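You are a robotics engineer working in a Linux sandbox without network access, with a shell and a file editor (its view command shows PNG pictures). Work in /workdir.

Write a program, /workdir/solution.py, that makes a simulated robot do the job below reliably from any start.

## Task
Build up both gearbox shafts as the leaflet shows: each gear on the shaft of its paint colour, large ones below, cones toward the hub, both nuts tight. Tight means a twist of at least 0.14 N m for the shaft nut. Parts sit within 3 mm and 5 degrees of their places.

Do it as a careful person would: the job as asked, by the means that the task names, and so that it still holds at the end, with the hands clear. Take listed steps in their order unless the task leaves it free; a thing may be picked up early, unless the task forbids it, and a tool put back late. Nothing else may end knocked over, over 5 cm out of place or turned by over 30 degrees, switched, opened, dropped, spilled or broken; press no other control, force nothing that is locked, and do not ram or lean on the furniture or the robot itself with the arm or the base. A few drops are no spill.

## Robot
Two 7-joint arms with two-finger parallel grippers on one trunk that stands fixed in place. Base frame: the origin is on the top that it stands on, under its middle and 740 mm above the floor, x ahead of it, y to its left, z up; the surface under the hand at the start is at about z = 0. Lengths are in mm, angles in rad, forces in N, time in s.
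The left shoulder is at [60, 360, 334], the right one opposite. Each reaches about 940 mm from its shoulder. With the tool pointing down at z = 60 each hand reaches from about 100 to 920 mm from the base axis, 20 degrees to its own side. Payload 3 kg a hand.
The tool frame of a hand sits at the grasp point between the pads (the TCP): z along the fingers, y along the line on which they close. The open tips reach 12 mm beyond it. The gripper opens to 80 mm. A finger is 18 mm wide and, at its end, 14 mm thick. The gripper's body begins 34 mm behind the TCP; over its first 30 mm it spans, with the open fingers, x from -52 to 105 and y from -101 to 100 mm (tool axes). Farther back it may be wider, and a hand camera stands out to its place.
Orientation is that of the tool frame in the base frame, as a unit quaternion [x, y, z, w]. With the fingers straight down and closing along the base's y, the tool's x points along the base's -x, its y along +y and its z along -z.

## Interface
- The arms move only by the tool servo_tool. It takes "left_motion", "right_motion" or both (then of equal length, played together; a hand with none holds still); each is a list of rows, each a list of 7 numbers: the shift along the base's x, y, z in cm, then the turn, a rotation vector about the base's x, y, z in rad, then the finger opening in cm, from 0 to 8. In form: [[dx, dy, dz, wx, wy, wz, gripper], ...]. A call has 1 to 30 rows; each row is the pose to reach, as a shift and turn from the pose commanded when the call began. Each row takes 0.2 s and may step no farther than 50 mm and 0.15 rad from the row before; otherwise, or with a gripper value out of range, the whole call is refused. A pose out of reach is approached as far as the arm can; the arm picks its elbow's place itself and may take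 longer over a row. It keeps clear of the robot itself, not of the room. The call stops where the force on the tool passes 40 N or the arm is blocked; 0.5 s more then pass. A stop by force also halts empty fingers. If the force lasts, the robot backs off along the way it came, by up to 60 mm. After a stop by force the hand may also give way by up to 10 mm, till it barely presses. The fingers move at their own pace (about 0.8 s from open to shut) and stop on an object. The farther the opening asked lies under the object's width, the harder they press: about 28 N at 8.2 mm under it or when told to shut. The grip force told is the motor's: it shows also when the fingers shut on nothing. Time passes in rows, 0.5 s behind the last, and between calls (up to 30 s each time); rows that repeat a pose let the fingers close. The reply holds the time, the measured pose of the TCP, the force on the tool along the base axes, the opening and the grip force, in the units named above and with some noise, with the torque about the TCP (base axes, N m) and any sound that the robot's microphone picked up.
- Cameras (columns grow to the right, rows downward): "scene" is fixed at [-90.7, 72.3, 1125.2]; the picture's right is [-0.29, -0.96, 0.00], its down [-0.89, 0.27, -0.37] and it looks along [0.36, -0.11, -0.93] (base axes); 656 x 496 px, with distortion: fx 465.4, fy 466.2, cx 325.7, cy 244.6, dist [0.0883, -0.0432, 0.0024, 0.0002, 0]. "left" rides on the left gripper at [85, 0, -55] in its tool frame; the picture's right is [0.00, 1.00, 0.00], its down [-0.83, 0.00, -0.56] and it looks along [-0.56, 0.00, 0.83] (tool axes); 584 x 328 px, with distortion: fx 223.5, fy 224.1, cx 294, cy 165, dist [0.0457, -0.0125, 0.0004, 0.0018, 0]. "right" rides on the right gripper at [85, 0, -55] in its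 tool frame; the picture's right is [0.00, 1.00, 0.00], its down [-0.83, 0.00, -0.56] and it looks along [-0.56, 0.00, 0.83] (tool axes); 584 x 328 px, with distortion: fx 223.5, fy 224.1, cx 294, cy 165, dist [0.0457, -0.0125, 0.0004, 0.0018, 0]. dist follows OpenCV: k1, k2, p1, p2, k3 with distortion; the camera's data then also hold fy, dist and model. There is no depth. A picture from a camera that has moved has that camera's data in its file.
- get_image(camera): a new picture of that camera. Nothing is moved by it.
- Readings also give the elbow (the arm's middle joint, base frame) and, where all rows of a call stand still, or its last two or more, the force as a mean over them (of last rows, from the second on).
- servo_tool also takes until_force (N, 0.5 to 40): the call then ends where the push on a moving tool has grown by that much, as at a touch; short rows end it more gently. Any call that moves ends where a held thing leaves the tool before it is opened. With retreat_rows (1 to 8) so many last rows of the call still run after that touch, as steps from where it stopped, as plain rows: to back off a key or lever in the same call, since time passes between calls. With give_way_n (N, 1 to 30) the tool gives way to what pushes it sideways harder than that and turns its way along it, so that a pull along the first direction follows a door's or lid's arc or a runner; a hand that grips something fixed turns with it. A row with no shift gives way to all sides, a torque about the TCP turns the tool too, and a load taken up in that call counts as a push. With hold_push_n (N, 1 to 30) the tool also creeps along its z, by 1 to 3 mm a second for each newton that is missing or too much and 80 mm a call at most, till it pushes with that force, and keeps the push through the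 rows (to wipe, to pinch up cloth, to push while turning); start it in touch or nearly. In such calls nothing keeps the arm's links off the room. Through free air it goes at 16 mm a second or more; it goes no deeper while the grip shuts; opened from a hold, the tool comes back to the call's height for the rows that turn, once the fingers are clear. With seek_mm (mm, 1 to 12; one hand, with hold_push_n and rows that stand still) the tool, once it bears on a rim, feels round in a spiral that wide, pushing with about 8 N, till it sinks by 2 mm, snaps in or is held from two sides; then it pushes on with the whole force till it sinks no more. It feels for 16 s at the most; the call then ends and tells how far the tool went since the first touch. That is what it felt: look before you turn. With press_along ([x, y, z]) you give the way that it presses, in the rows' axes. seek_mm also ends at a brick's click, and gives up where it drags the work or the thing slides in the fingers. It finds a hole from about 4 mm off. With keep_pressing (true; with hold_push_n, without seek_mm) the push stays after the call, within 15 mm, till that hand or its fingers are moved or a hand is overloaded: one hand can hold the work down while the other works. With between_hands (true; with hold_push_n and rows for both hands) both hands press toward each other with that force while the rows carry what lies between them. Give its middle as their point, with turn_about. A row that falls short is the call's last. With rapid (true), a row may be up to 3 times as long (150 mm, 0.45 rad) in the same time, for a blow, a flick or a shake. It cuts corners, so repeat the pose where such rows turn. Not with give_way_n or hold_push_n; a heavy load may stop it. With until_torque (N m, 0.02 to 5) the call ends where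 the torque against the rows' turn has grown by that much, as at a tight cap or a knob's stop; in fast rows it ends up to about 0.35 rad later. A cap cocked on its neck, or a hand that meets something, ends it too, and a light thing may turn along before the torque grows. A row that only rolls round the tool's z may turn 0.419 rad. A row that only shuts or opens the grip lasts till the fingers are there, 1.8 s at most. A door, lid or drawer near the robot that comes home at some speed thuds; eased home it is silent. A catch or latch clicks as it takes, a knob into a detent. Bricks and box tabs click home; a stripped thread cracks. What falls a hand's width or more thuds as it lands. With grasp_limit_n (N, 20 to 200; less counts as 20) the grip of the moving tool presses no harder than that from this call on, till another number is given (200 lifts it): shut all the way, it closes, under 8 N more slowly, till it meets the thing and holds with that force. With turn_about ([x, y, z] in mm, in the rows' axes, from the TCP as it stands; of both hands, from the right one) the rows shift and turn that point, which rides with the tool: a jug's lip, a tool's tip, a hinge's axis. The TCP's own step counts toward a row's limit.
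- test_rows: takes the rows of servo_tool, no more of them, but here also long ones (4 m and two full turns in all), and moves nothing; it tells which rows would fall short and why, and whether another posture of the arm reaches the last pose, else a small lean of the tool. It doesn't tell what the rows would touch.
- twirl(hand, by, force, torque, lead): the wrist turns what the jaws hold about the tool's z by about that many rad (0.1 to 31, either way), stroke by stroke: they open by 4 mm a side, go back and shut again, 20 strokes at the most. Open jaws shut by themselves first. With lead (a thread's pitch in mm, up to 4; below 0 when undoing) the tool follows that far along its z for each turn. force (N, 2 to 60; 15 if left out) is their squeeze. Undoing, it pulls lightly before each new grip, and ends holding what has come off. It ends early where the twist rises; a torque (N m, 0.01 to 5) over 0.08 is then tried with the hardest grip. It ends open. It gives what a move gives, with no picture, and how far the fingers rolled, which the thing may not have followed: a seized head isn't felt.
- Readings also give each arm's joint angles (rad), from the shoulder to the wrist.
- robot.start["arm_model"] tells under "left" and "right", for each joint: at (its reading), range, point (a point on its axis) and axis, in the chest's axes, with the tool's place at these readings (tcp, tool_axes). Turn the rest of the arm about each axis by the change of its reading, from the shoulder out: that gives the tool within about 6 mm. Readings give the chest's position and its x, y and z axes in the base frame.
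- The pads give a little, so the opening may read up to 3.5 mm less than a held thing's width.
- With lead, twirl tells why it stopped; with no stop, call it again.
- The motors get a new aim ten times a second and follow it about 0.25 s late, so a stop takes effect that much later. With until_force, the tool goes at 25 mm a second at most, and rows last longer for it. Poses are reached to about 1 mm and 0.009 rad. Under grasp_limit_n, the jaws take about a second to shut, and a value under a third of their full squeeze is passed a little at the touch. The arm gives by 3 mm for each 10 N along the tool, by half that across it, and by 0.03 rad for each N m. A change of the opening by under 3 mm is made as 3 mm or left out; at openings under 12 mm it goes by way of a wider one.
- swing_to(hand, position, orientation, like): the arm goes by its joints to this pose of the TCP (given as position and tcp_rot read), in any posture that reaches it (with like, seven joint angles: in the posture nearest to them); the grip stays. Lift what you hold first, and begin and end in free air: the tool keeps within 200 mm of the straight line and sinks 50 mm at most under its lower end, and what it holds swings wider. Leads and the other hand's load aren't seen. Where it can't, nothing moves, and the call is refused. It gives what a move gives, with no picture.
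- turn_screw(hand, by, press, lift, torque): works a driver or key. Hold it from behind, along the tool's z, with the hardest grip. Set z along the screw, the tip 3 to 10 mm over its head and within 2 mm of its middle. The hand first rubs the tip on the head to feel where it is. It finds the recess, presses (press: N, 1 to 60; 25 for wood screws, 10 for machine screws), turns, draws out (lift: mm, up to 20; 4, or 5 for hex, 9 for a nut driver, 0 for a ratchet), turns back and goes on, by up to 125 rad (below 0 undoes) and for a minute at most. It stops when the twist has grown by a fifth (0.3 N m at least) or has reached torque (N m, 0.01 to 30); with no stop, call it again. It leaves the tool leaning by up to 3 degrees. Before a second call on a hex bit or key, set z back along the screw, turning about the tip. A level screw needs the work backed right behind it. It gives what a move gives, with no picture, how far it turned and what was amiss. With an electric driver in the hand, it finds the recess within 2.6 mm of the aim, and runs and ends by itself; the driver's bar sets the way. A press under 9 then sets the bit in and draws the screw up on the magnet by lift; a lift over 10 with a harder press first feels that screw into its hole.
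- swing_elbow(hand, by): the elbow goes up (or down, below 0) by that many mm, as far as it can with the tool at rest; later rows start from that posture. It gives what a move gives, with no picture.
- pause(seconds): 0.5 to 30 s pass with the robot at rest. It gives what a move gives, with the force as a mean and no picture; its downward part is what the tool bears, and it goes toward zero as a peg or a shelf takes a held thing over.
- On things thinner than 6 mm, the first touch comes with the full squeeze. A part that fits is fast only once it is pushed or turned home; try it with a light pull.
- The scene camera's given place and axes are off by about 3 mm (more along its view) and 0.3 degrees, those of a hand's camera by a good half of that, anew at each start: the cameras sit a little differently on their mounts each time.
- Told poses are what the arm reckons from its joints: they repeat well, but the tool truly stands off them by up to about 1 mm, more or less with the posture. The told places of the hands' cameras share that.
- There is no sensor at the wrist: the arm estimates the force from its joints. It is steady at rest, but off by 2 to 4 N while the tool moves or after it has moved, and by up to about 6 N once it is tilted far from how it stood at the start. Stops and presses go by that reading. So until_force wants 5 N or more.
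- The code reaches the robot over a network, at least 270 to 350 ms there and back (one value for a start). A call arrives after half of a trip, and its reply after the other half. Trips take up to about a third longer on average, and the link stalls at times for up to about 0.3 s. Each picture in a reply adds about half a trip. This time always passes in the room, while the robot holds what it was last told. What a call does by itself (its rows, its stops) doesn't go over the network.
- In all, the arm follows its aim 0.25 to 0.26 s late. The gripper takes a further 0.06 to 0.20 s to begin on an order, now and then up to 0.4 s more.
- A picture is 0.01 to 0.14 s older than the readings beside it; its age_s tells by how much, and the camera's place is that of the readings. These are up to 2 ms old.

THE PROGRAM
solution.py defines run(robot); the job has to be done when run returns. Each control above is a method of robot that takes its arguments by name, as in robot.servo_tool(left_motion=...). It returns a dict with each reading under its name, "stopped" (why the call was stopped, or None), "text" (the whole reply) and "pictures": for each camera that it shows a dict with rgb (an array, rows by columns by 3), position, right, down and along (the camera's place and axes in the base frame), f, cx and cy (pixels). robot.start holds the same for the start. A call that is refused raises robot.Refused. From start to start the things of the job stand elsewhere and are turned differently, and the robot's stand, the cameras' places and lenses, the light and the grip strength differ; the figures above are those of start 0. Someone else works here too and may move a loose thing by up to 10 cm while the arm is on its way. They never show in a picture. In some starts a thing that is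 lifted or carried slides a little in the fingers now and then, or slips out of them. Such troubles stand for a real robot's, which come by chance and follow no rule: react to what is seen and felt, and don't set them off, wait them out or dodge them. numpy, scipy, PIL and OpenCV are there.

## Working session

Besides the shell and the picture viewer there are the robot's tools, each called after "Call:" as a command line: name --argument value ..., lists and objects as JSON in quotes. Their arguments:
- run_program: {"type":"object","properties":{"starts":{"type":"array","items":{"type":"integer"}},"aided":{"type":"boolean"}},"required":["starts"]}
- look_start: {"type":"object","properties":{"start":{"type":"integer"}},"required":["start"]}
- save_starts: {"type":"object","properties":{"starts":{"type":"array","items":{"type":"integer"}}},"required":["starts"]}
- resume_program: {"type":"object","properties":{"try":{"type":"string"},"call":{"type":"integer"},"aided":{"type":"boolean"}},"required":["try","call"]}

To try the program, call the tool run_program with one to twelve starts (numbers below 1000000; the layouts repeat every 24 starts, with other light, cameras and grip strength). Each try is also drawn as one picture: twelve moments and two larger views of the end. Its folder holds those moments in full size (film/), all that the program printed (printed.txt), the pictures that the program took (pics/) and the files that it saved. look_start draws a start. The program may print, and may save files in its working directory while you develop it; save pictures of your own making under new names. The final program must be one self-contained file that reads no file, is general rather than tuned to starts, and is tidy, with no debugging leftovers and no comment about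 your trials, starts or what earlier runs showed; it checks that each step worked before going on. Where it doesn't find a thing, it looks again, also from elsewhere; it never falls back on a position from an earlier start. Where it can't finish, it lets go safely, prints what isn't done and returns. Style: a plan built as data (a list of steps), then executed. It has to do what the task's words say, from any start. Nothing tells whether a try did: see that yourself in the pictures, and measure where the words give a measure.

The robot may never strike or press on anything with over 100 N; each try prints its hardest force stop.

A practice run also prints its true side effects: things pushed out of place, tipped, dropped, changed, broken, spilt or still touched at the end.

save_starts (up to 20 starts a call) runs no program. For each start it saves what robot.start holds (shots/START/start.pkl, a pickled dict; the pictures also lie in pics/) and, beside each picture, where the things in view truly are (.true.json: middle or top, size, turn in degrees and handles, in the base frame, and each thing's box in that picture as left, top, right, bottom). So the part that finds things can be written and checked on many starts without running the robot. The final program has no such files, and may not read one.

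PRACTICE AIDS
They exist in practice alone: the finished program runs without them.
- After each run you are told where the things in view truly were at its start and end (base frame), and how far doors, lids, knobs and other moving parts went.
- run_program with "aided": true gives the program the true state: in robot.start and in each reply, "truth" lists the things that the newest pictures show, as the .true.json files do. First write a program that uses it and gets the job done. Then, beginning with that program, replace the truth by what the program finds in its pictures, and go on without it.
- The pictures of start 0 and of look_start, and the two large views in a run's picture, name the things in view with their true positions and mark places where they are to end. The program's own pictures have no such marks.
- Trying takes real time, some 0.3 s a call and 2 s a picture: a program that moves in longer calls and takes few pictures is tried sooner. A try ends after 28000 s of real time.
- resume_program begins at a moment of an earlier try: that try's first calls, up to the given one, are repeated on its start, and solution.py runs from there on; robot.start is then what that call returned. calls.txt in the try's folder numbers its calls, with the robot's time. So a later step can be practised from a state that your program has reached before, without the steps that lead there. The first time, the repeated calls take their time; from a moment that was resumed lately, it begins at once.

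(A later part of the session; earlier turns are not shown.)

```bash
cd /workdir && cat src/40_motion.py src/50_view.py
```

```text
# ---------------------------------------------------------------- moving

PARKED = np.array([-1.2, -0.2, 0.0, 2.2, 0.0, 1.14, 0.0])
FULLY_OPEN = 80.0


def other(hand):
    return "right" if hand == "left" else "left"


@dataclass
class Way:
    """A pose of a tool, and the posture from which it goes there in a straight line."""
    hand: str
    position: np.ndarray
    axes: np.ndarray
    start: np.ndarray
    merit: float


class Mover:
    """Moves the hands, and keeps the latest readings."""

    def __init__(self, robot, room):
        self.robot, self.room, self.reading = robot, room, robot.start
        self.arms = {hand: Arm(robot.start, hand) for hand in HANDS}
        self.aim = {hand: self.pose(hand) for hand in HANDS}
        self.asked = {hand: FULLY_OPEN for hand in HANDS}
        self.load = {hand: None for hand in HANDS}
        self.random = np.random.default_rng(0)

    def pose(self, hand):
        return (np.array(self.reading[f"{hand}_position"], float),
                Rotation.from_quat(self.reading[f"{hand}_tcp_rot"]).as_matrix())

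    def posture(self, hand):
        return np.array(self.reading[f"{hand}_joint angles"], float)

    def width(self, hand):
        return self.reading[f"{hand}_grip_width"]

    def call(self, control, **arguments):
        try:
            reply = getattr(self.robot, control)(**arguments)
        except self.robot.Refused as refusal:
            raise Trouble(f"{control} was refused: {refusal}") from None
        self.reading = {**self.reading, **reply}
        return reply

    def margin(self, hand, q, opening=None, skip=None, idle_posture=None):
        """How much room to spare (mm, below 0 for too little) the arm has in each posture."""
        arm, idle = self.arms[hand], self.arms[other(hand)]
        idle_posture = self.posture(other(hand)) if idle_posture is None else idle_posture
        centres, radii = arm.spheres(q), arm.radii
        half = (self.width(hand) if opening is None else opening) / 2 + 7
        tips = np.vstack([beads((0, side * half, 2), (0, side * half, -24), 10) for side in (-1, 1)])
        if self.load[hand] is not None:
            tips = np.vstack([tips, self.load[hand]])
        position, axes = arm.pose(q)
        tip_centres = position[:, None] + np.einsum("nab,kb->nka", axes, tips[:, :3])
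        near, far, end = arm.owners <= 2, arm.owners >= 3, arm.owners >= 5
        moving = np.concatenate([centres[:, far], tip_centres], 1)
        moving_radii = np.hstack([radii[far], tips[:, 3]])
        return np.min([
            sphere_gap(centres[:, end], radii[end], centres[:, near], radii[near]) - 32,
            sphere_gap(moving, moving_radii, idle.spheres(idle_posture), idle.radii) - 40,
            sphere_gap(moving, moving_radii, MAST[None, :, :3], MAST[:, 3]) - 12,
            (self.room.gap(centres[:, far], skip) - radii[far]).min(1) - 10,
            (centres[:, far, 2] - radii[far]).min(1) - 5,
            2 * (self.room.gap(tip_centres, skip) - tips[:, 3]).min(1) - 6,
            300 * (arm.slack(q) - 0.03)], 0)

    def stopovers(self, hand, ends, count):
        """Clear postures that a swing may pass through: over its ends, and scattered between them."""
        arm = self.arms[hand]
        places, axes, seeds = [], [], []
        for q in ends:
            (position,), (now,) = arm.pose(q)
            outward = unit((position - arm.foot) * [1, 1, 0])
            for rise in (40, 100, 180):
                for out in (-80, 0, 70, 150):
                    places.append(position + rise * UP + out * outward)
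                    axes.append(now)
                    seeds.append(q)
        q, found = arm.solve(np.array(places), np.array(axes), np.array(seeds), 20)
        share = np.clip(self.random.uniform(-0.3, 1.3, (count, 3)), 0, 1)[:, [0, 1, 1, 1, 2, 2, 2]]
        scattered = (ends[0] + share * (ends[1] - ends[0])
                     + self.random.uniform(0, 1, (count, 1)) * [0, -0.6, 0, -0.4, 0, 0, 0]
                     + self.random.normal(size=(count, 7)) * [0.25, 0.2, 0.2, 0.2, 0.2, 0.25, 0.3])
        q = np.vstack([q[found], scattered])
        return q[(self.margin(hand, q) > 15) & (arm.pose(q)[1][:, 2, 2] < -0.6)]

    def swing_is_clear(self, hand, start, end):
        share = np.linspace(0, 1, max(8, int(np.abs(end - start).max() / 0.04)))
        q = start + share[:, None] * (end - start)
        path, axes = self.arms[hand].pose(q)
        line = path[0] + share[:, None] * (path[-1] - path[0])
        if np.linalg.norm(path - line, axis=1).max() > 180 or path[:, 2].min() < line[:, 2].min() - 8:
            return False
        if self.load[hand] is not None and axes[:, 2, 2].max() > -0.6:
            return False
        margin = self.margin(hand, q)
        travelled = np.linalg.norm(path - path[0], axis=1), np.linalg.norm(path - path[-1], axis=1)
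        wanted = np.minimum(margin[0] - 3 + 0.1 * travelled[0], margin[-1] - 3 + 0.1 * travelled[1])
        return bool((margin >= np.minimum(wanted, 15)).all())

    def route(self, hand, nodes, barred):
        """The shortest chain of clear swings from the first node to the second, or None."""
        cost = np.linalg.norm((nodes[:, None] - nodes) * [1.5, 1.5, 1, 1, 0.7, 0.7, 0.4], axis=-1)
        cost = 0.8 + cost + 0.15 * cost ** 2
        cleared = set()
        for _ in range(250):
            toward = dijkstra(cost, indices=1, return_predecessors=True)[1]
            chain = [0]
            while chain[-1] > 1 or chain == [0]:
                chain.append(toward[chain[-1]])
            if chain[-1] < 0:
                break
            for a, b in zip(chain, chain[1:]):
                refused = any(np.allclose(nodes[[a, b]], pair, atol=0.05) for pair in barred)
                if (a, b) not in cleared and (refused or not self.swing_is_clear(hand, nodes[a], nodes[b])):
                    cost[a, b] = cost[b, a] = 0
                    break
                cleared.add((a, b))
            else:
                return nodes[chain]
        return None

    def swing(self, hand, goal):
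        """Goes by the joints to a posture, round whatever is in the way; tells whether it got there."""
        barred = []
        for count in (0, 100, 200, 200, 400, 400):
            nodes = np.array([self.posture(hand), goal])
            if np.abs(nodes[0] - goal).max() < 0.02:
                return True
            if count:
                nodes = np.vstack([nodes, self.stopovers(hand, nodes, count)])
            chain = self.route(hand, nodes, barred)
            if chain is None:
                continue
            for q in chain[1:]:
                if not self.try_swing(hand, q):
                    barred.append(np.array([self.posture(hand), q]))
                    break
            else:
                return True
            if sum(np.array_equal(end, goal) for _, end in barred) > 1:
                break
        return False

    def try_swing(self, hand, q):
        (position,), (axes,) = self.arms[hand].pose(q)
        try:
            self.call("swing_to", hand=hand, position=position.tolist(), like=q.tolist(),
                      orientation=Rotation.from_matrix(axes).as_quat().tolist())
        except Trouble:
            return False
        self.aim[hand] = position, axes
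        if self.reading["stopped"]:
            self.aim[hand] = self.pose(hand)
            raise Trouble(f"the {hand} arm was stopped: {self.reading['stopped']}")
        return True

    def rows(self, hand, position, axes, pace):
        start, start_axes = self.aim[hand]
        shift, twist = position - start, Rotation.from_matrix(axes @ start_axes.T).as_rotvec()
        count = int(np.clip(np.ceil(max(np.linalg.norm(shift) / pace, np.linalg.norm(twist) / 0.12)), 1, 26))
        return [[*(shift * i / count / 10).tolist(), *(twist * i / count).tolist(), self.asked[hand] / 10]
                for i in range(1, count + 1)]

    def glide(self, hand, position=None, axes=None, opening=None, pace=25, rest=0, **options):
        """Moves the tool in a straight line; tells whether it got there."""
        position = self.aim[hand][0] if position is None else np.asarray(position, float)
        axes = self.aim[hand][1] if axes is None else axes
        if opening is not None:
            self.asked[hand] = float(np.clip(opening, 0, FULLY_OPEN))
        rows = self.rows(hand, position, axes, pace)
        self.call("servo_tool", **{f"{hand}_motion": rows + rows[-1:] * rest}, **options)
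        arrived = not self.reading["stopped"] and np.linalg.norm(self.pose(hand)[0] - position) < 3
        self.aim[hand] = self.pose(hand) if self.reading["stopped"] else (position, axes)
        return arrived

    def posture_for(self, hand, position, axes, seed):
        q, found = self.arms[hand].solve(np.asarray(position, float), axes, seed)
        if not found[0]:
            raise Trouble(f"the {hand} hand cannot reach {np.round(position)}")
        return q[0]

    def ways(self, hand, poses, opening, skip):
        """The clear ways to some poses, each given as (position, axes, way back, demerit)."""
        arm = self.arms[hand]
        positions, axes, backs, demerits = (np.array(column) for column in zip(*poses))
        q, found = arm.solve(positions, axes, [arm.seed(position, yaw_of(tool)) for position, tool, *_ in poses])
        found &= (np.abs(q[:, 4]) < 1.6) & (q[:, 5] > 0.4 * np.abs(q[:, 4]) - 0.1)
        if not found.any():
            return []
        q, positions, axes, backs, demerits = (column[found] for column in (q, positions, axes, backs, demerits))
        starts = arm.shifted(q, backs)
        margin = np.minimum(*(self.margin(hand, each, opening, skip, PARKED) for each in (q, starts)))
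        merits = (np.minimum(margin, 30) + 40 * np.minimum(np.minimum(arm.slack(q), arm.slack(starts)), 0.3)
                  - np.abs(q - [0, 0, 0, 0, 0, 0, -0.8]) @ [0, 0, 5, 0, 6, 0, 1] - demerits)
        return [Way(hand, positions[i], axes[i], starts[i], merits[i]) for i in np.flatnonzero(margin > 0)]

    def begin(self, ways, opening=None):
        """Goes to the start of the best of some ways that can be reached, and returns that way."""
        for way in sorted(ways, key=lambda way: -way.merit)[:5]:
            self.park(other(way.hand))
            if opening is not None and abs(self.width(way.hand) - opening) > 3:
                self.glide(way.hand, opening=opening)
            if self.swing(way.hand, way.start):
                return way
        raise Trouble("no hand finds a clear way there")

    def park(self, hand):
        if np.abs(self.posture(hand) - PARKED).max() > 0.2 and not self.swing(hand, PARKED):
            raise Trouble(f"the {hand} arm finds no clear way back")


# ---------------------------------------------------------------- pictures

class View:
    """A picture with its camera. A mount is a correction (shift, turn) in the camera's axes."""

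    def __init__(self, picture, mount=None, tool=None):
        self.picture = picture
        self.rgb = picture["rgb"].astype(np.float32)
        self.told = Rotation.from_matrix(np.array([picture[a] for a in ("right", "down", "along")]).T).as_matrix()
        self.set_mount(np.zeros(6) if mount is None else mount)
        tones = np.sqrt(self.rgb)
        self.gradients = [gaussian_filter(tones, (0.8, 0.8, 0), order) for order in ((0, 1, 0), (1, 0, 0))]
        self.free = np.ones(self.rgb.shape[:2], np.uint8)
        if tool is not None:
            self.mask_fingers(*tool)

    def set_mount(self, mount):
        self.centre = np.array(self.picture["position"], float) + self.told @ mount[:3]
        self.axes = self.told @ turn(mount[3:])

    def mask_fingers(self, position, axes, opening, holding=False):
        """Leaves out what the fingers hide; of a thing between them, only their near halves hide any."""
        inside = 0 if holding else -2
        for side in (-1, 1):
            corners = np.array([(x, side * (opening / 2 + y), z) for x in (4 if holding else -12, 12)
                                for y, z in ((inside, 14), (17, 14), (inside, -14), (5, -45), (36, -45))])
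            outline = cv2.convexHull(self.project(position + corners @ axes.T).astype(np.int32))
            cv2.fillConvexPoly(self.free, outline, 0)

    def project(self, points):
        lens = self.picture
        local = (points - self.centre) @ self.axes
        flat = np.clip(local[..., :2] / np.maximum(local[..., 2:], 1e-3), -1.5, 1.5)
        x, y = flat[..., 0], flat[..., 1]
        k1, k2, p1, p2, k3 = lens.get("dist", np.zeros(5))
        r2 = x * x + y * y
        gain = 1 + r2 * (k1 + r2 * (k2 + r2 * k3))
        u = x * gain + 2 * p1 * x * y + p2 * (r2 + 2 * x * x)
        v = y * gain + 2 * p2 * x * y + p1 * (r2 + 2 * y * y)
        return np.stack([u * lens["f"] + lens["cx"], v * lens.get("fy", lens["f"]) + lens["cy"]], -1)

    @staticmethod
    def sample(image, pixels):
        if not len(pixels):
            return np.zeros(pixels.shape[:-1] + image.shape[2:], np.float32)
        flat = pixels.reshape(len(pixels), -1, 2).astype(np.float32)
        values = cv2.remap(image, flat, None, cv2.INTER_LINEAR, borderMode=cv2.BORDER_CONSTANT)
        return values.reshape(pixels.shape[:-1] + image.shape[2:])

    def shows(self, pixels):
        return self.sample(self.free.astype(np.float32), pixels) > 0.99

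    def slope(self, pixels, normals):
        """How fast the colour changes along the normals."""
        across, down = (self.sample(gradient, pixels) for gradient in self.gradients)
        return np.linalg.norm(across * normals[..., :1] + down * normals[..., 1:], axis=-1)


def cast(solids, origins, rays):
    """For each drum: how far the rays go until they meet it (inf if never), and if that is on a face."""
    inner, outer, low, high = np.float32(solids.T).reshape(4, -1, *[1] * (rays.ndim - 1))
    (x, y, z), (u, v, w) = np.float32(np.moveaxis(origins, -1, 0)), np.float32(np.moveaxis(rays, -1, 0)) + 1e-6
    flat = u * u + v * v
    nearest = -(x * u + y * v) / flat
    aside = (x * v - y * u) ** 2 / flat
    hole, body = (np.sqrt(np.maximum(radius ** 2 - aside, 0) / flat) for radius in (inner, outer))
    first, last = np.minimum((low - z) / w, (high - z) / w), np.maximum((low - z) / w, (high - z) / w)
    entry = np.maximum(np.maximum(first, nearest - body), 0)
    entry = np.where((entry > nearest - hole) & (entry < nearest + hole), nearest + hole, entry)
    return np.where(entry < np.minimum(last, nearest + body), entry, np.inf), entry == first


@dataclass
class Sighting:
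    """A thing as it may stand in a picture; screens are drums round its axis that hide some of it."""
    view: View
    kind: Kind
    place: np.ndarray
    axes: np.ndarray = field(default_factory=lambda: np.eye(3))
    screens: list = ()

    def project(self, points):
        return self.view.project(self.place + points @ self.axes.T)

    def outline(self):
        """Points on the edges that can be seen (in the thing's own axes), their pixels and normals."""
        eye = (self.view.centre - self.place) @ self.axes
        points, along = [], []
        for radius, height in self.kind.rims:
            angle = np.linspace(0, 2 * np.pi, 48, endpoint=False)
            points.append(np.column_stack([radius * np.cos(angle), radius * np.sin(angle), np.full(48, height)]))
            along.append(np.cross(UP, points[-1]) / radius)
        for radius, low, high in self.kind.walls:
            graze = np.arccos(min(1, radius / np.hypot(*eye[:2])))
            for angle in np.arctan2(eye[1], eye[0]) + np.array([-graze, graze]):
                foot = radius * np.array([np.cos(angle), np.sin(angle), 0])
                points.append(np.linspace(foot + low * UP, foot + high * UP, int((high - low) / 2.5) + 2))
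                along.append(np.tile(UP, (len(points[-1]), 1)))
        points, along = np.vstack(points), np.vstack(along)
        solids = np.vstack([self.kind.solids + [0.7, -0.7, 0.7, -0.7], *self.screens])
        seen = np.isinf(cast(solids, points, eye - points)[0]).all(0) & self.view.shows(self.project(points))
        pixels = self.project(points[seen])
        tangents = unit(self.project(points[seen] + 0.1 * along[seen]) - pixels)
        return points[seen], pixels, tangents[:, ::-1] * [1, -1]

    def edges(self, search):
        """Where the picture has those edges, within search pixels of where they should be."""
        points, pixels, normals = self.outline()
        offsets = np.arange(-search - 0.25, search + 0.3, 0.25)
        strip = pixels[:, None] + offsets[:, None] * normals[:, None]
        slope = self.view.slope(strip, normals[:, None])
        peak = (slope[:, 1:-1] > slope[:, :-2]) & (slope[:, 1:-1] >= slope[:, 2:])
        rating = peak * slope[:, 1:-1] * np.exp(-0.5 * (offsets[1:-1] / search) ** 2)
        best, row = rating.argmax(1) + 1, np.arange(len(points))
        near = np.abs(offsets - offsets[best, None]) <= 1
        mass = near * np.maximum(slope - 0.7 * slope[row, best, None], 0) + 1e-9
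        offset = (mass * offsets).sum(1) / mass.sum(1)
        found = self.view.shows(strip).all(1) & (rating.max(1) > 0.15)
        return Edges(points, pixels + offset[:, None] * normals, normals, found * np.minimum(slope[row, best], 1))


@dataclass
class Edges:
    points: np.ndarray
    pixels: np.ndarray
    normals: np.ndarray
    weights: np.ndarray

    def misses(self, sighting):
        return ((sighting.project(self.points) - self.pixels) * self.normals).sum(1)


def settle(sightings, edges, start, guess, spread, slack):
    """The unknowns that lay the outlines on the edges, and the share of edges that are then met.

    sightings(unknowns) lists a Sighting for each Edges; spread tells how far off guess may be.
    """
    weights = np.hstack([found.weights for found in edges])

    def misses(values):
        return np.hstack([found.misses(sighting) for found, sighting in zip(edges, sightings(values))])

    def residuals(values):
        miss = misses(values)
        return np.hstack([weights * np.sign(miss) * np.sqrt(np.log1p((miss / slack) ** 2)), (values - guess) / spread])

    values = least_squares(residuals, start, x_scale=spread, max_nfev=12).x
    return values, ((np.abs(misses(values)) < 0.8) & (weights > 0)).sum() / max(len(weights), 30)


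def fit_edges(sighting, trials, guess, spread):
    """Fits the unknowns of sighting(unknowns) to its picture, beginning with the best of the trials."""
    usual = sighting(guess)
    points, _, normals = usual.outline()
    if len(points) < 20:
        return np.array(guess), 0.0
    pixels = np.array([sighting(trial).project(points) for trial in trials])
    values = trials[np.minimum(usual.view.slope(pixels, normals), 0.8).sum(1).argmax()]
    for search in (2.5, 1.75, 1.5):
        values, share = settle(lambda v: [sighting(v)], [sighting(values).edges(search)],
                               values, guess, spread, search / 3)
    return values, share


def lattice(*steps):
    return np.stack(np.meshgrid(*steps, indexing="ij"), -1).reshape(-1, len(steps))


def locate(view, kind, place, reach):
    """Where a thing stands upright within reach of a place, and the share of its edges that are met."""
    steps = np.arange(-reach, reach + 0.1, 0.75)
    shift, share = fit_edges(lambda v: Sighting(view, kind, place + [*v, 0]),
                             lattice(steps, steps), np.zeros(2), np.full(2, reach))
    return place + [*shift, 0], share


def calibrate(views, shafts):
    """A camera's mount and the shafts' places, from pictures of them as (view, colour)."""
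    edges = []
    for view, colour in views:
        place, _ = locate(view, SHAFTS[colour], shafts[colour].place, 9)
        edges.append(Sighting(view, SHAFTS[colour], place).edges(1.5))

    def places(values):
        return {colour: shafts[colour].place + [*shift, values[6]]
                for colour, shift in zip(shafts, values[7:].reshape(2, 2))}

    def sightings(values):
        for view, _ in views:
            view.set_mount(values[:6])
        return [Sighting(view, SHAFTS[colour], places(values)[colour]) for view, colour in views]

    guess, spread = np.zeros(11), np.array([2, 2, 2, 0.004, 0.004, 0.004, 0.5, 5, 5, 5, 5])
    values, _ = settle(sightings, edges, guess, guess, spread, 3)
    for search in (2.5, 1.5, 1.5):
        edges = [sighting.edges(search) for sighting in sightings(values)]
        values, share = settle(sightings, edges, values, guess, spread, search / 3)
    return values[:6], places(values), share
```

```bash
cd /workdir && cat src/60_find.py
```

```text
# ---------------------------------------------------------------- finding things

CELL = 2.0
BENCH_MIDDLE = np.array([330.0, 0.0])
BENCH_X, BENCH_Y = np.arange(-20, 740, CELL), np.arange(-760, 760, CELL)


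def traits(shares):
    """Lightness, redness and yellowness of colours given as shares of the bench top's."""
    red, green, blue = np.moveaxis(shares, -1, 0)
    light = (red + green + blue) / 3
    return np.stack([np.minimum(light, 1.3) - 1, 3 * (red - green) / (light + 0.4),
                     2 * ((red + green) / 2 - blue) / (light + 0.4)], -1).astype(np.float32)


def bench_colour(colours, seen, points):
    """The colour that the bare bench top has at each cell."""
    coarse, seen, points = colours[::4, ::4], seen[::4, ::4], points[::4, ::4]
    far = np.linalg.norm(points[..., :2] - BENCH_MIDDLE, axis=-1)
    sample = coarse[seen & (far <= np.quantile(far[seen], 0.4))]
    low, high = np.quantile(sample.sum(1), [0.4, 0.75])
    bench = usual = np.median(sample[(sample.sum(1) >= low) & (sample.sum(1) <= high)], 0)
    for slack in (0.35, 0.25, 0.15):
        light, red, yellow = np.moveaxis(traits(coarse / bench), -1, 0)
        bare = (seen & (np.abs(light) < slack) & (np.hypot(red, yellow) < 0.15)).astype(np.float32)[..., None]
        bench = ((cv2.GaussianBlur(coarse * bare, (0, 0), 4) + 1e-3 * usual)
                 / (cv2.GaussianBlur(bare, (0, 0), 4)[..., None] + 1e-3))
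    return cv2.resize(bench, colours.shape[1::-1])


def grid(xs, ys):
    return np.stack([*np.meshgrid(xs, ys, indexing="ij"), np.zeros((len(xs), len(ys)))], -1)


def blur(image, width):
    return cv2.GaussianBlur(image, (0, 0), width / CELL)


def contrasts(looks, seen):
    """The traits with most of the broad shading taken out."""
    looks[..., 0] -= 0.85 * blur(looks[..., 0] * seen, 9) / (blur(seen, 9) + 1e-3)
    return looks * seen[..., None] * np.float32([2, 1, 1])


def template(kind, axes, eye):
    """How a thing that lies so on the bench at the origin looks from eye, laid flat, and where."""
    lift = kind.height / 2 * abs(axes[2, 2]) + kind.radius * np.hypot(*axes[2, :2])
    place = lift * UP - kind.height / 2 * axes[:, 2]
    slant = np.linalg.norm(eye[:2]) / max(eye[2] - 2 * lift, 40)
    half = int(min(kind.radius + 14 + 2 * lift * slant, 100) / CELL)
    points = grid(*[np.arange(-half, half + 1) * CELL] * 2)
    depth, face = cast(kind.solids, (eye - place) @ axes, (points - eye) @ axes)
    drum, met = depth.argmin(0), np.isfinite(depth.min(0))
    paints = np.array([MATERIALS[name] for *_, name in kind.drums])
    out = np.linalg.norm(points, axis=-1)
    shade = 1 - 0.4 * np.exp(np.minimum(kind.radius - out, 0) / (3 + 1.2 * lift))
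    shade[out < kind.bore * abs(axes[2, 2])] = 1 / (1 + 2.5 * (kind.height / max(kind.bore, 1)) ** 2)
    wall = ~np.take_along_axis(face, drum[None], 0)[0]
    colours = np.where(met[..., None], paints[drum, wall.astype(int)], shade[..., None])
    pixel = np.linalg.norm(eye) / 224
    looks = traits(blur(colours.astype(np.float32), 0.6 + 0.9 * pixel))
    looks[..., 1:] = blur(looks[..., 1:], 1.4 * pixel)
    area = cv2.dilate(np.float32(met | (out < kind.bore)), np.ones((3, 3)), iterations=3)
    return contrasts(looks, np.ones_like(area)) * area[..., None], area


class Flat:
    """A picture laid flat on the bench, without what the convex blocks hide."""

    def __init__(self, view, blocks=()):
        self.eye, points = view.centre, grid(BENCH_X, BENCH_Y)
        pixels = view.project(points)
        seen = (view.shows(pixels) & (unit(self.eye - points)[..., 2] > 0.5)).astype(np.uint8)
        for corners in blocks:
            stretch = self.eye[2] / np.maximum(self.eye[2] - corners[:, 2:], 20)
            cells = ((self.eye + (corners - self.eye) * stretch)[:, :2] - points[0, 0, :2]) / CELL
            cv2.fillConvexPoly(seen, cv2.convexHull(cells[:, ::-1].astype(np.int32)), 0)
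        self.seen = seen.astype(np.float32)
        colours = view.sample(view.rgb, pixels)
        looks = traits(colours / bench_colour(colours, seen > 0, points))
        self.white = (looks[..., 0] > 0.15) * self.seen
        self.bare = (np.abs(looks) < [0.25, 0.15, 0.15]).all(-1) * self.seen
        odd = np.minimum(np.linalg.norm(looks, axis=-1), 0.6) * self.seen
        self.busy = blur(odd, 10) - blur(odd, 40) / (blur(self.seen, 40) + 1e-3) > 0.08
        looks = contrasts(looks, self.seen)
        self.layers = np.pad(np.dstack([looks, (looks ** 2).sum(-1), self.seen]), ((50, 50), (50, 50), (0, 0)))

    def match(self, kind, axes, where):
        """How well the thing fits (0 to 1) in each cell of where, and how much that counts."""
        fit, weight = np.zeros_like(self.seen), cv2.erode(self.seen, np.ones((15, 15)))
        size = int(self.eye[2] / 7 / CELL)
        for i, j in np.unique(np.argwhere(where & (self.seen > 0)) // size, axis=0) * size:
            tile = np.s_[i:i + size, j:j + size]
            middle = np.array([BENCH_X[tile[0]].mean(), BENCH_Y[tile[1]].mean(), 0])
            looks, area = template(kind, axes, self.eye - middle)
            own, half, (rows, columns) = (looks ** 2).sum(-1), len(area) // 2, fit[tile].shape
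            window = self.layers[i + 50 - half:i + 50 + half + rows, j + 50 - half:j + 50 + half + columns]
            shared = cv2.matchTemplate(window[..., :3].copy(), looks, cv2.TM_CCORR)
            there = cv2.matchTemplate(window[..., 3].copy(), area, cv2.TM_CCORR)
            shown = cv2.matchTemplate(window[..., 4].copy(), own, cv2.TM_CCORR)
            fit[tile] = 2 * shared / (there + shown + 1)
            weight[tile] = np.clip(2.5 * shown / own.sum() - 1.5, 0, 1)
        return cv2.dilate(fit, np.ones((3, 3))), weight


def average(values, weights):
    return sum(v * w for v, w in zip(values, weights)) / (sum(weights) + 0.02)


def busy_cells(flats):
    busy = average([flat.busy for flat in flats], [flat.seen for flat in flats]) > 0.4
    return cv2.erode(busy.astype(np.uint8), np.ones((7, 7))) > 0


def best_places(flats, kind, axes, where, count):
    """The places where a thing fits best in all pictures together, each as (fit, place)."""
    fits = average(*zip(*(flat.match(kind, axes, where) for flat in flats))) * where
    fits, places = blur(fits, 2), []
    for _ in range(count):
        i, j = np.unravel_index(fits.argmax(), fits.shape)
        places.append((float(fits[i, j]), np.array([BENCH_X[i], BENCH_Y[j], 0.0])))
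        cv2.circle(fits, (int(j), int(i)), int(1.5 * kind.radius / CELL), 0, -1)
    return places


def find_bench(flats):
    """The cells of the bench top, without its rim."""
    bare = average([flat.bare for flat in flats], [flat.seen for flat in flats]) > 0.6
    _, labels, sizes, _ = cv2.connectedComponentsWithStats(cv2.erode(bare.astype(np.uint8), np.ones((5, 5))))
    cells = np.argwhere(labels == 1 + sizes[1:, cv2.CC_STAT_AREA].argmax())
    bench = cv2.fillConvexPoly(np.zeros(bare.shape, np.uint8), cv2.convexHull(cells[:, ::-1]), 1)
    return cv2.erode(bench, np.ones((7, 7))) > 0


def find_leaflet(flats):
    """The middle of the leaflet's lower edge and its turn, or None."""
    white = average([flat.white for flat in flats], [flat.seen for flat in flats])
    cells = grid(*[np.arange(-270, 271, CELL)] * 2)
    best, leaflet = 0.4, None
    for yaw in np.arange(-0.5, 0.5, 0.02):
        x, y, _ = np.moveaxis(np.abs(cells @ turn([0, 0, yaw]) - [6, 0, 0]) * [1, 1, 0], -1, 0)
        ahead = np.abs((cells @ turn([0, 0, yaw]))[..., 0] + 10) < 8
        margin, beside = (x < 6) & (y < LEAFLET_WIDTH / 2), (x < 6) & (y > LEAFLET_WIDTH / 2) & (y < 260)
        kernel = (margin * 1.0 - beside - 0.75 * (ahead & (y < 260))) / margin.sum()
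        fits = cv2.filter2D(np.float32(white), -1, kernel, borderType=cv2.BORDER_CONSTANT)
        fits[BENCH_X < 250] = 0
        i, j = np.unravel_index(fits.argmax(), fits.shape)
        if fits[i, j] > best:
            best, leaflet = fits[i, j], np.array([BENCH_X[i], BENCH_Y[j], yaw])
    return leaflet


def find_shafts(flats, where):
    """Both shafts by their painted feet, or none."""
    where = where & (cv2.dilate(busy_cells(flats).astype(np.uint8), np.ones((15, 15))) > 0)
    yellow, blue = (best_places(flats, SHAFTS[colour], np.eye(3), where, 3) for colour in ("yellow", "blue"))
    pairs = [(a + b, first, second) for a, first in yellow for b, second in blue
             if min(a, b) > 0.45 and abs(np.linalg.norm(first - second) - SHAFT_SPACING) < 12]
    if not pairs:
        return {}
    _, first, second = max(pairs, key=lambda pair: pair[0])
    return {"yellow": Shaft("yellow", first), "blue": Shaft("blue", second)}


def find_parts(flats, where, wanted, least=0.55):
    """Loose parts, the surest first; wanted tells how many of each kind there are."""
    where = where & busy_cells(flats)
    sightings = [(fit, Part(kind, place)) for kind, count in wanted.items() if count
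                 for fit, place in best_places(flats, kind, np.eye(3), where, count + 3)]
    parts = []
    for fit, part in sorted(sightings, key=lambda sighting: -sighting[0]):
        free = all(np.linalg.norm(part.place - known.place) > 0.7 * (part.kind.radius + known.kind.radius)
                   for known in parts)
        if fit > least and free and sum(known.kind is part.kind for known in parts) < wanted[part.kind]:
            part.fit = fit
            parts.append(part)
    return parts
```

```bash
cd /workdir && cat src/70_job.py src/80_plan.py
```

```text
# ---------------------------------------------------------------- the job

# Survey poses: bearing from the arm's foot (degrees, outward), distance and tilt (degrees).
SURVEY = [(45, 330, 35), (8, 490, 25), (-5, 300, 40), (-30, 490, 25), (-60, 330, 35)]
SECOND_LOOK = [(65, 360, 30), (28, 470, 20), (20, 290, 42), (-12, 440, 15), (-42, 400, 20), (-78, 340, 30)]
SURVEY_HEIGHT = 350.0
YAWS = np.radians(np.arange(0, 360, 15))
GRIP_TILTS = np.radians([0, -15, 15, 30, 45, 57, 66])
LOWER_EDGE = np.array([-9.0, 0.0, 12.0])     # of the finger tips, when the tool is tilted
TIP_REACH = 12.0                            # of the finger tips, beyond the TCP
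PALM_DEPTH = 43.0                           # how far a shaft may come in between the fingers
PLAY = 16.0                                 # how much wider than a part the fingers open
NUT_PITCH, NUT_TORQUE = 1.5, 0.25
CLEAR_OF_SHAFT = SHAFT_TOP + 30


@dataclass
class Hold:
    """A part in a hand: its foot and its axes in the tool frame."""
    hand: str
    kind: Kind
    foot: np.ndarray
    axes: np.ndarray
    origin: np.ndarray

    def foot_at(self, position, axes):
        return position + axes @ self.foot

    def moved(self, values):
        """The hold after the part has slid (three values) and tipped (two) between the pads."""
        pivot = (self.kind.tip_height + self.kind.height) / 2 * UP
        tipped = self.axes @ turn([values[3], values[4], 0])
        return replace(self, foot=self.foot + self.axes @ (values[:3] + pivot) - tipped @ pivot, axes=tipped)

    def tool_pose(self, foot, yaw):
        """The pose of the tool that stands the part upright with its foot at a place."""
        axes = turn([0, 0, yaw]) @ self.axes.T
        return foot - axes @ self.foot, axes

    def shape(self):
        """Spheres in the tool frame that fill the part."""
        thickness = min(self.kind.height, self.kind.radius) / 2
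        centres = prism(np.zeros(3), self.kind.radius - thickness, thickness, self.kind.height - thickness)
        return np.column_stack([self.foot + centres @ self.axes.T, np.full(len(centres), 1.3 * thickness)])


class Job:
    def __init__(self, robot):
        self.room = Room()
        self.mover = Mover(robot, self.room)
        self.mounts = {hand: None for hand in HANDS}
        self.bench = self.hold = self.hand = None

    def look(self, hand):
        picture = self.mover.call("get_image", camera=hand)["pictures"][hand]
        return View(picture, self.mounts[hand], 
                    (*self.mover.pose(hand), self.mover.width(hand), self.mover.load[hand] is not None))

    def flats(self, views):
        return [Flat(view, self.room.blocks()) for view in views]

    def still_loose(self):
        fitted = [kind for shaft in self.room.shafts.values() for kind, _ in shaft.stack]
        return {kind: kind.count - fitted.count(kind) for kind in KINDS}

    # ---- finding out where things are

    def overlook(self, hand, bearing, distance, tilt):
        arm = self.mover.arms[hand]
        yaw = arm.side * np.radians(bearing)
        position = arm.foot + [distance * np.cos(yaw), distance * np.sin(yaw), SURVEY_HEIGHT]
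        posture = self.mover.posture_for(hand, position, tool_axes(yaw, np.radians(tilt)), arm.seed(position, yaw))
        return [self.look(hand)] if self.mover.swing(hand, posture) else []

    def tour(self, poses):
        """Pictures of the whole bench from both hands."""
        hands = sorted(HANDS, key=lambda hand: -abs(self.mover.pose(hand)[0][1]))
        views = [view for hand in hands for view in self.overlook(hand, *poses[0])]
        for hand in hands:
            views += [view for pose in poses[1:] for view in self.overlook(hand, *pose)]
            self.mover.park(hand)
        return views

    def survey(self):
        """Finds the leaflet, the shafts and the loose parts."""
        views = []
        for poses in (SURVEY, SECOND_LOOK):
            views += self.tour(poses)
            if not self.room.shafts:
                flats = self.flats(views)
                self.bench, self.room.leaflet = find_bench(flats), find_leaflet(flats)
                self.room.shafts = find_shafts(self.flats(views), self.bench)
            self.room.loose = find_parts(self.flats(views), self.bench, self.still_loose())
            if self.room.shafts and len(self.room.loose) == sum(self.still_loose().values()):
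                return
        if not self.room.shafts:
            raise Trouble("the shafts are not to be seen")

    def measure_shafts(self, hand):
        """Looks at both shafts from all sides, which also tells how the camera sits on its mount."""
        arm, views = self.mover.arms[hand], []
        self.mover.park(other(hand))
        for shaft in sorted(self.room.shafts.values(), key=lambda shaft: -arm.side * shaft.place[1]):
            for twist, height in ((1.4, 165), (0.0, 165), (-1.4, 165), (-2.8, 165), (0.0, 230)):
                position, yaw = shaft.place + height * UP, arm.bearing(shaft.place) + arm.side * twist
                posture = self.mover.posture_for(hand, position, tool_axes(yaw), arm.seed(position, yaw))
                if self.mover.margin(hand, posture[None])[0] > 0 and self.mover.swing(hand, posture):
                    views.append((self.look(hand), shaft.colour))
        mount, places, share = calibrate(views, self.room.shafts)
        if share < 0.55 or len(views) < 6:
            raise Trouble(f"the {hand} camera does not show the shafts clearly")
        self.mounts[hand] = mount
        for colour, shaft in self.room.shafts.items():
            shaft.measured[hand] = places[colour]
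            shaft.place = places[colour] * [1, 1, 0]

    def notice(self, view, centre):
        """Brings the parts round a place up to date with a picture; returns those that it shows."""
        near = np.linalg.norm(grid(BENCH_X, BENCH_Y) - centre, axis=-1) < 170
        seen = find_parts(self.flats([view]), self.bench & near, self.still_loose())
        pairs = [(np.linalg.norm(new.place - part.place), new, part)
                 for new in seen for part in self.room.loose if new.kind is part.kind]
        shown = []
        for distance, new, part in sorted(pairs, key=lambda pair: pair[0]):
            taken = any(np.linalg.norm(new.place - known.place) < known.kind.radius + 12
                        for known in self.room.loose if known.kind is not new.kind)
            if new in seen and part not in shown and (distance < 12 or distance < 130 and not taken):
                place, share = locate(view, new.kind, new.place, 4.5)
                seen.remove(new)
                if share > 0.4:
                    part.place = place
                    shown.append(part)
        return shown

    # ---- picking up

    def grips(self, part):
        poses = []
        for tilt in GRIP_TILTS:
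            side = 1 if tilt >= 0 else -1
            for yaw in YAWS:
                axes = tool_axes(yaw, tilt)
                corner = (part.place + part.kind.tip_height * UP
                          + 9 * side * np.cos(2 * tilt) ** 3 * np.cross(axes[:, 1], UP))
                poses.append((corner - axes @ (LOWER_EDGE * [side, 1, 1]), axes,
                              55 * unit(UP - axes[:, 2]), 25 * abs(tilt)))
        ways = [way for hand in HANDS for way in self.mover.ways(hand, poses, part.kind.grip_width + 16, part)]
        for way in ways:
            way.merit -= 0.03 * np.linalg.norm(part.place - self.mover.arms[way.hand].foot)
        return ways

    def search(self, hand, part):
        """Looks for a part that is not where it was: from higher up, then all over the bench."""
        arm = self.mover.arms[hand]
        bearing, distance = np.degrees(arm.side * arm.bearing(part.place)), np.linalg.norm(part.place - arm.foot)
        for view in self.overlook(hand, bearing, np.clip(distance + 60, 300, 500), 30):
            if part in self.notice(view, part.place):
                return
        self.survey()

    def pick(self, kind):
        """Takes the part of a kind that is easiest to get at."""
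        mover, opening = self.mover, kind.grip_width + PLAY
        for _ in range(6):
            if not any(part.kind is kind for part in self.room.loose):
                self.survey()
            choices = [(part, self.grips(part)) for part in self.room.loose if part.kind is kind]
            if not choices:
                raise Trouble(f"no {kind.name} is to be seen")
            part, ways = max(choices, key=lambda choice: max((way.merit for way in choice[1]), default=-np.inf))
            way, expected = mover.begin(ways, opening), part.place
            hand, above = way.hand, mover.aim[way.hand]
            if part not in self.notice(self.look(hand), part.place):
                self.search(hand, part)
                continue
            position = way.position + part.place - expected
            posture = mover.posture_for(hand, position, way.axes, mover.posture(hand))
            if np.linalg.norm(part.place - expected) > 8 or mover.margin(hand, posture[None], opening, part)[0] < -4:
                continue
            if mover.glide(hand, position, way.axes, until_force=15):
                mover.glide(hand, opening=0)
                if abs(mover.width(hand) - kind.grip_width) < 4:
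                    self.take(hand, part)
                    if not any(mover.glide(hand, *above) or not self.holding() for _ in range(3)):
                        raise Trouble(f"the {kind.name} cannot be lifted")
                    return self.check_hold()
                mover.glide(hand, opening=opening)
            mover.glide(hand, *above)
        raise Trouble(f"the {kind.name} could not be gripped")

    def take(self, hand, part):
        position, axes = self.mover.pose(hand)
        foot = (part.place - position) @ axes * [1, 0, 1]
        level = np.column_stack([np.cross(axes[:, 1], UP), axes[:, 1], UP])
        self.hold = Hold(hand, part.kind, foot, axes.T @ level, part.place)
        self.room.loose.remove(part)
        self.mover.load[hand] = self.hold.shape()

    def holding(self):
        return self.hold is not None and self.mover.width(self.hold.hand) > self.hold.kind.grip_width - 8

    def check_hold(self):
        if not self.holding():
            raise Trouble(f"the {self.hold.kind.name} has slipped out of the fingers")

    def let_go(self, rise_to):
        """Opens the fingers and takes them straight up."""
        mover, hand = self.mover, self.hold.hand
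        mover.glide(hand, opening=self.hold.kind.grip_width + PLAY)
        self.hold = mover.load[hand] = None
        position = mover.aim[hand][0]
        mover.glide(hand, [*position[:2], max(position[2], rise_to)])

    def carry(self, over, under, skip=None):
        """Brings the held part upright to a place from which it can be lowered to another."""
        hold, mover = self.hold, self.mover
        bearing = mover.arms[hold.hand].bearing(over)
        poses = [(*hold.tool_pose(under, bearing + twist), over - under, 8 * abs(twist)) for twist in YAWS - np.pi]
        way = mover.begin(mover.ways(hold.hand, poses, None, skip))
        self.check_hold()
        return yaw_of(way.axes @ hold.axes)

    def put_back(self):
        """Stands the held part where it came from."""
        hold = self.hold
        yaw = self.carry(hold.origin + 55 * UP, hold.origin + 5 * UP)
        self.mover.glide(hold.hand, *hold.tool_pose(hold.origin, yaw), until_force=8)
        self.let_go(80)
        self.room.loose.append(Part(hold.kind, hold.origin))

    # ---- fitting

    def gauge(self):
        """Measures how the part sits in the fingers now."""
        hold = self.hold
        view, (position, axes) = self.look(hold.hand), self.mover.pose(hold.hand)
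        self.check_hold()

        def sighting(values):
            now = hold.moved(values)
            return Sighting(view, hold.kind, position + axes @ now.foot, axes @ now.axes)

        unmoved = np.zeros(5)
        slides = lattice(np.arange(-8, 8.1), [0], np.arange(-12, 3.1, 0.75), [0], np.arange(-0.4, 0.41, 0.08))
        near, near_share = fit_edges(sighting, [unmoved], unmoved, np.array([0.4, 0.3, 0.4, 0.003, 0.005]))
        far, far_share = fit_edges(sighting, slides, unmoved, np.array([1.5, 0.3, 2.0, 0.005, 0.04]))
        if max(near_share, far_share) < 0.45:
            raise Trouble(f"the {hold.kind.name} is askew in the fingers")
        self.hold = hold.moved(far if far_share > near_share + 0.12 else near)

    def thread(self, shaft, lowest):
        """Carries the held part over a shaft and lowers it, as far as the hand can go with it."""
        mover, hand, kind = self.mover, self.hold.hand, self.hold.kind
        place = shaft.measured[hand]
        lowest = max(lowest, SHAFT_TOP - PALM_DEPTH - kind.tip_height)
        yaw = self.carry(place + (SHAFT_TOP + 20) * UP, place + lowest * UP, shaft)
        self.gauge()
        mover.glide(hand, *self.hold.tool_pose(place + (SHAFT_TOP + 5) * UP, yaw))
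        self.check_hold()
        mover.glide(hand, self.hold.tool_pose(place + lowest * UP, yaw)[0], until_force=6 if kind is NUT else 12)
        if self.holding() and self.hold.foot_at(*mover.pose(hand))[2] > SHAFT_TOP - 4:
            mover.glide(hand, rest=2, hold_push_n=8, seek_mm=4, press_along=[0, 0, -1])
            mover.aim[hand] = mover.pose(hand)
        if self.hold.foot_at(*mover.pose(hand))[2] > SHAFT_TOP - 4:
            self.check_hold()
            mover.glide(hand, mover.aim[hand][0] + 20 * UP)
            raise Trouble(f"the {kind.name} does not go over the shaft")

    def put_on(self, kind, colour, lowest):
        """Fetches a part and lets it go on a shaft; begins anew if it slips or sticks."""
        shaft = self.room.shafts[colour]
        for attempts_left in range(4, -1, -1):
            try:
                self.pick(kind)
                self.thread(shaft, lowest)
            except Trouble as trouble:
                if self.hold is None or not attempts_left:
                    raise
                print(f"Trying again: {trouble}.")
                if self.holding():
                    self.put_back()
                else:
                    self.recover()
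                continue
            self.hand = self.hold.hand
            self.let_go(CLEAR_OF_SHAFT)
            shaft.stack.append((kind, lowest))
            return

    def recover(self):
        hand, kind = self.hold.hand, self.hold.kind
        self.look(hand)
        self.let_go(120)
        self.survey()

    def hover(self, shaft, opening=None):
        """Brings the hand in use over a shaft, with the fingers straight down."""
        mover, hand = self.mover, self.hand
        place, (position, axes) = shaft.measured[hand] + CLEAR_OF_SHAFT * UP, mover.pose(hand)
        if np.linalg.norm(position - place) < 8 and axes[2, 2] < -0.995:
            axes = tool_axes(yaw_of(axes))
        else:
            bearing = mover.arms[hand].bearing(place)
            poses = [(place, tool_axes(bearing + twist), 0 * UP, 8 * abs(twist)) for twist in YAWS - np.pi]
            axes = mover.begin(mover.ways(hand, poses, None, shaft)).axes
        mover.glide(hand, place, axes, opening)

    def seen_height(self, shaft, seat):
        """How high the foot of the uppermost part on a shaft is, from a picture."""
        self.hover(shaft)
        view, place, kind = self.look(self.hand), shaft.measured[self.hand], shaft.stack[-1][0]

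        def sighting(values):
            screens = [(0, 11.5, -values[2], SHAFT_TOP - 17 - values[2]), (0, 8.5, 0, SHAFT_TOP - values[2])]
            return Sighting(view, kind, place + values[:3], turn([*values[3:], 0]), screens)

        trials = lattice([0], [0], np.arange(seat - 4, SHAFT_TOP, 1.0), [0], [0])
        values, share = fit_edges(sighting, trials, np.array([0, 0, seat, 0, 0]), np.array([0.5, 0.5, 30, 0.03, 0.03]))
        return values[2] if share > 0.5 else np.inf

    def press(self, shaft, seat):
        """Pushes the uppermost part down, with a finger tip on each side of the shaft; tells how far it went."""
        mover, kind, opening = self.mover, shaft.stack[-1][0], 29
        top, ways = seat + kind.height, []
        rise = (SHAFT_TOP + 25 - top) * UP
        for hand in HANDS:
            tools = [tool_axes(yaw, np.radians(60)) for yaw in YAWS]
            poses = [(shaft.measured[hand] + top * UP - axes @ LOWER_EDGE, axes, rise,
                      0.02 * np.linalg.norm(shaft.place - mover.pose(hand)[0])) for axes in tools]
            ways += mover.ways(hand, poses, opening, shaft)
        way = mover.begin(ways, opening)
        hand = self.hand = way.hand
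        mover.glide(hand, way.position + rise, way.axes)
        mover.glide(hand, way.position + 5 * UP, pace=5)
        for depth in (3, 6, 8, 10):
            if mover.reading["stopped"] or mover.reading[f"{hand}_ft_force"][2] > 28:
                break
            mover.glide(hand, way.position - depth * UP, pace=2, rest=2)
        reached = mover.pose(hand)[0][2] - way.position[2] + seat
        mover.glide(hand, way.position + rise)
        return reached

    def seat(self, colour, seat):
        """Sees to it that the uppermost part on a shaft is down on its seat."""
        shaft = self.room.shafts[colour]
        kind = shaft.stack[-1][0]
        seated = kind is not BEARING and abs(self.seen_height(shaft, seat) - seat) < 2
        if not (seated or any(abs(self.press(shaft, seat) - seat) < 1.5 for _ in range(3))):
            raise Trouble(f"the {kind.name} is not on its seat")
        shaft.stack[-1] = kind, seat

    def felt_height(self, shaft, seat):
        """How high the foot of the nut is, by touching its top on both sides of the shaft."""
        mover, hand, place = self.mover, self.hand, shaft.measured[self.hand]
        self.hover(shaft, 20)
        mover.glide(hand, place + (seat + NUT.height + TIP_REACH - 4) * UP, until_force=7)
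        height = mover.pose(hand)[0][2] - place[2] - TIP_REACH - NUT.height
        self.hover(shaft)
        return height

    def twirl(self, by):
        """Turns the nut; tells whether it has stopped."""
        mover, hand = self.mover, self.hand
        reply = mover.call("twirl", hand=hand, by=by, force=15, torque=NUT_TORQUE, lead=np.sign(by) * NUT_PITCH)
        mover.aim[hand], mover.asked[hand] = mover.pose(hand), mover.width(hand)
        return bool(reply["stopped"])

    def tighten(self, colour, seat):
        shaft = self.room.shafts[colour]
        height = self.felt_height(shaft, seat)
        self.hover(shaft, NUT.grip_width + PLAY)
        self.mover.glide(self.hand, shaft.measured[self.hand] + (height + NUT.tip_height + TIP_REACH) * UP)
        any(self.twirl(15) for _ in range(5))
        self.twirl(1)
        self.twirl(1)
        self.mover.glide(self.hand, shaft.measured[self.hand] + CLEAR_OF_SHAFT * UP)
        height = self.felt_height(shaft, seat)
        self.look(self.hand)
        shaft.stack[-1] = NUT, seat

# ---------------------------------------------------------------- the plan

# What goes on each shaft, from below: the kinds for the two shafts, the height of their seat,
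# the height to which the hand brings them, and what takes them the rest of the way.
BUILD_ORDER = [
    (BEARING, BEARING, 40, 122, Job.seat),
    (LARGE["yellow"], LARGE["blue"], 54, 56, Job.seat),
    (RING, RING, 73, 75, Job.seat),
    (HUB, HUB, 77, 79, Job.seat),
    (RING, RING, 95, 97, Job.seat),
    (SMALL["yellow"], SMALL["blue"], 95, 97, Job.seat),
    (NUT, NUT, 123, 128, Job.tighten)]


def plan():
    """The steps of the job, each as (words, method of Job, arguments)."""
    steps = [("survey the bench", Job.survey, ())]
    steps += [(f"measure the shafts with the {hand} hand", Job.measure_shafts, (hand,)) for hand in HANDS]
    for *kinds, seat, release, finish in BUILD_ORDER:
        for kind, colour in zip(kinds, SHAFTS):
            steps += [(f"put a {kind.name} on the {colour} shaft", Job.put_on, (kind, colour, release)),
                      (f"{finish.__name__} that {kind.name}", finish, (colour, seat))]
    return steps


def run(robot):
    job, steps = Job(robot), plan()
    for number, (words, action, arguments) in enumerate(steps):
        try:
            action(job, *arguments)
        except Trouble as trouble:
            print(f"Stopped: {trouble}. Not done: {words}")
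            break
    for hand in HANDS:
        job.mover.park(hand)
```

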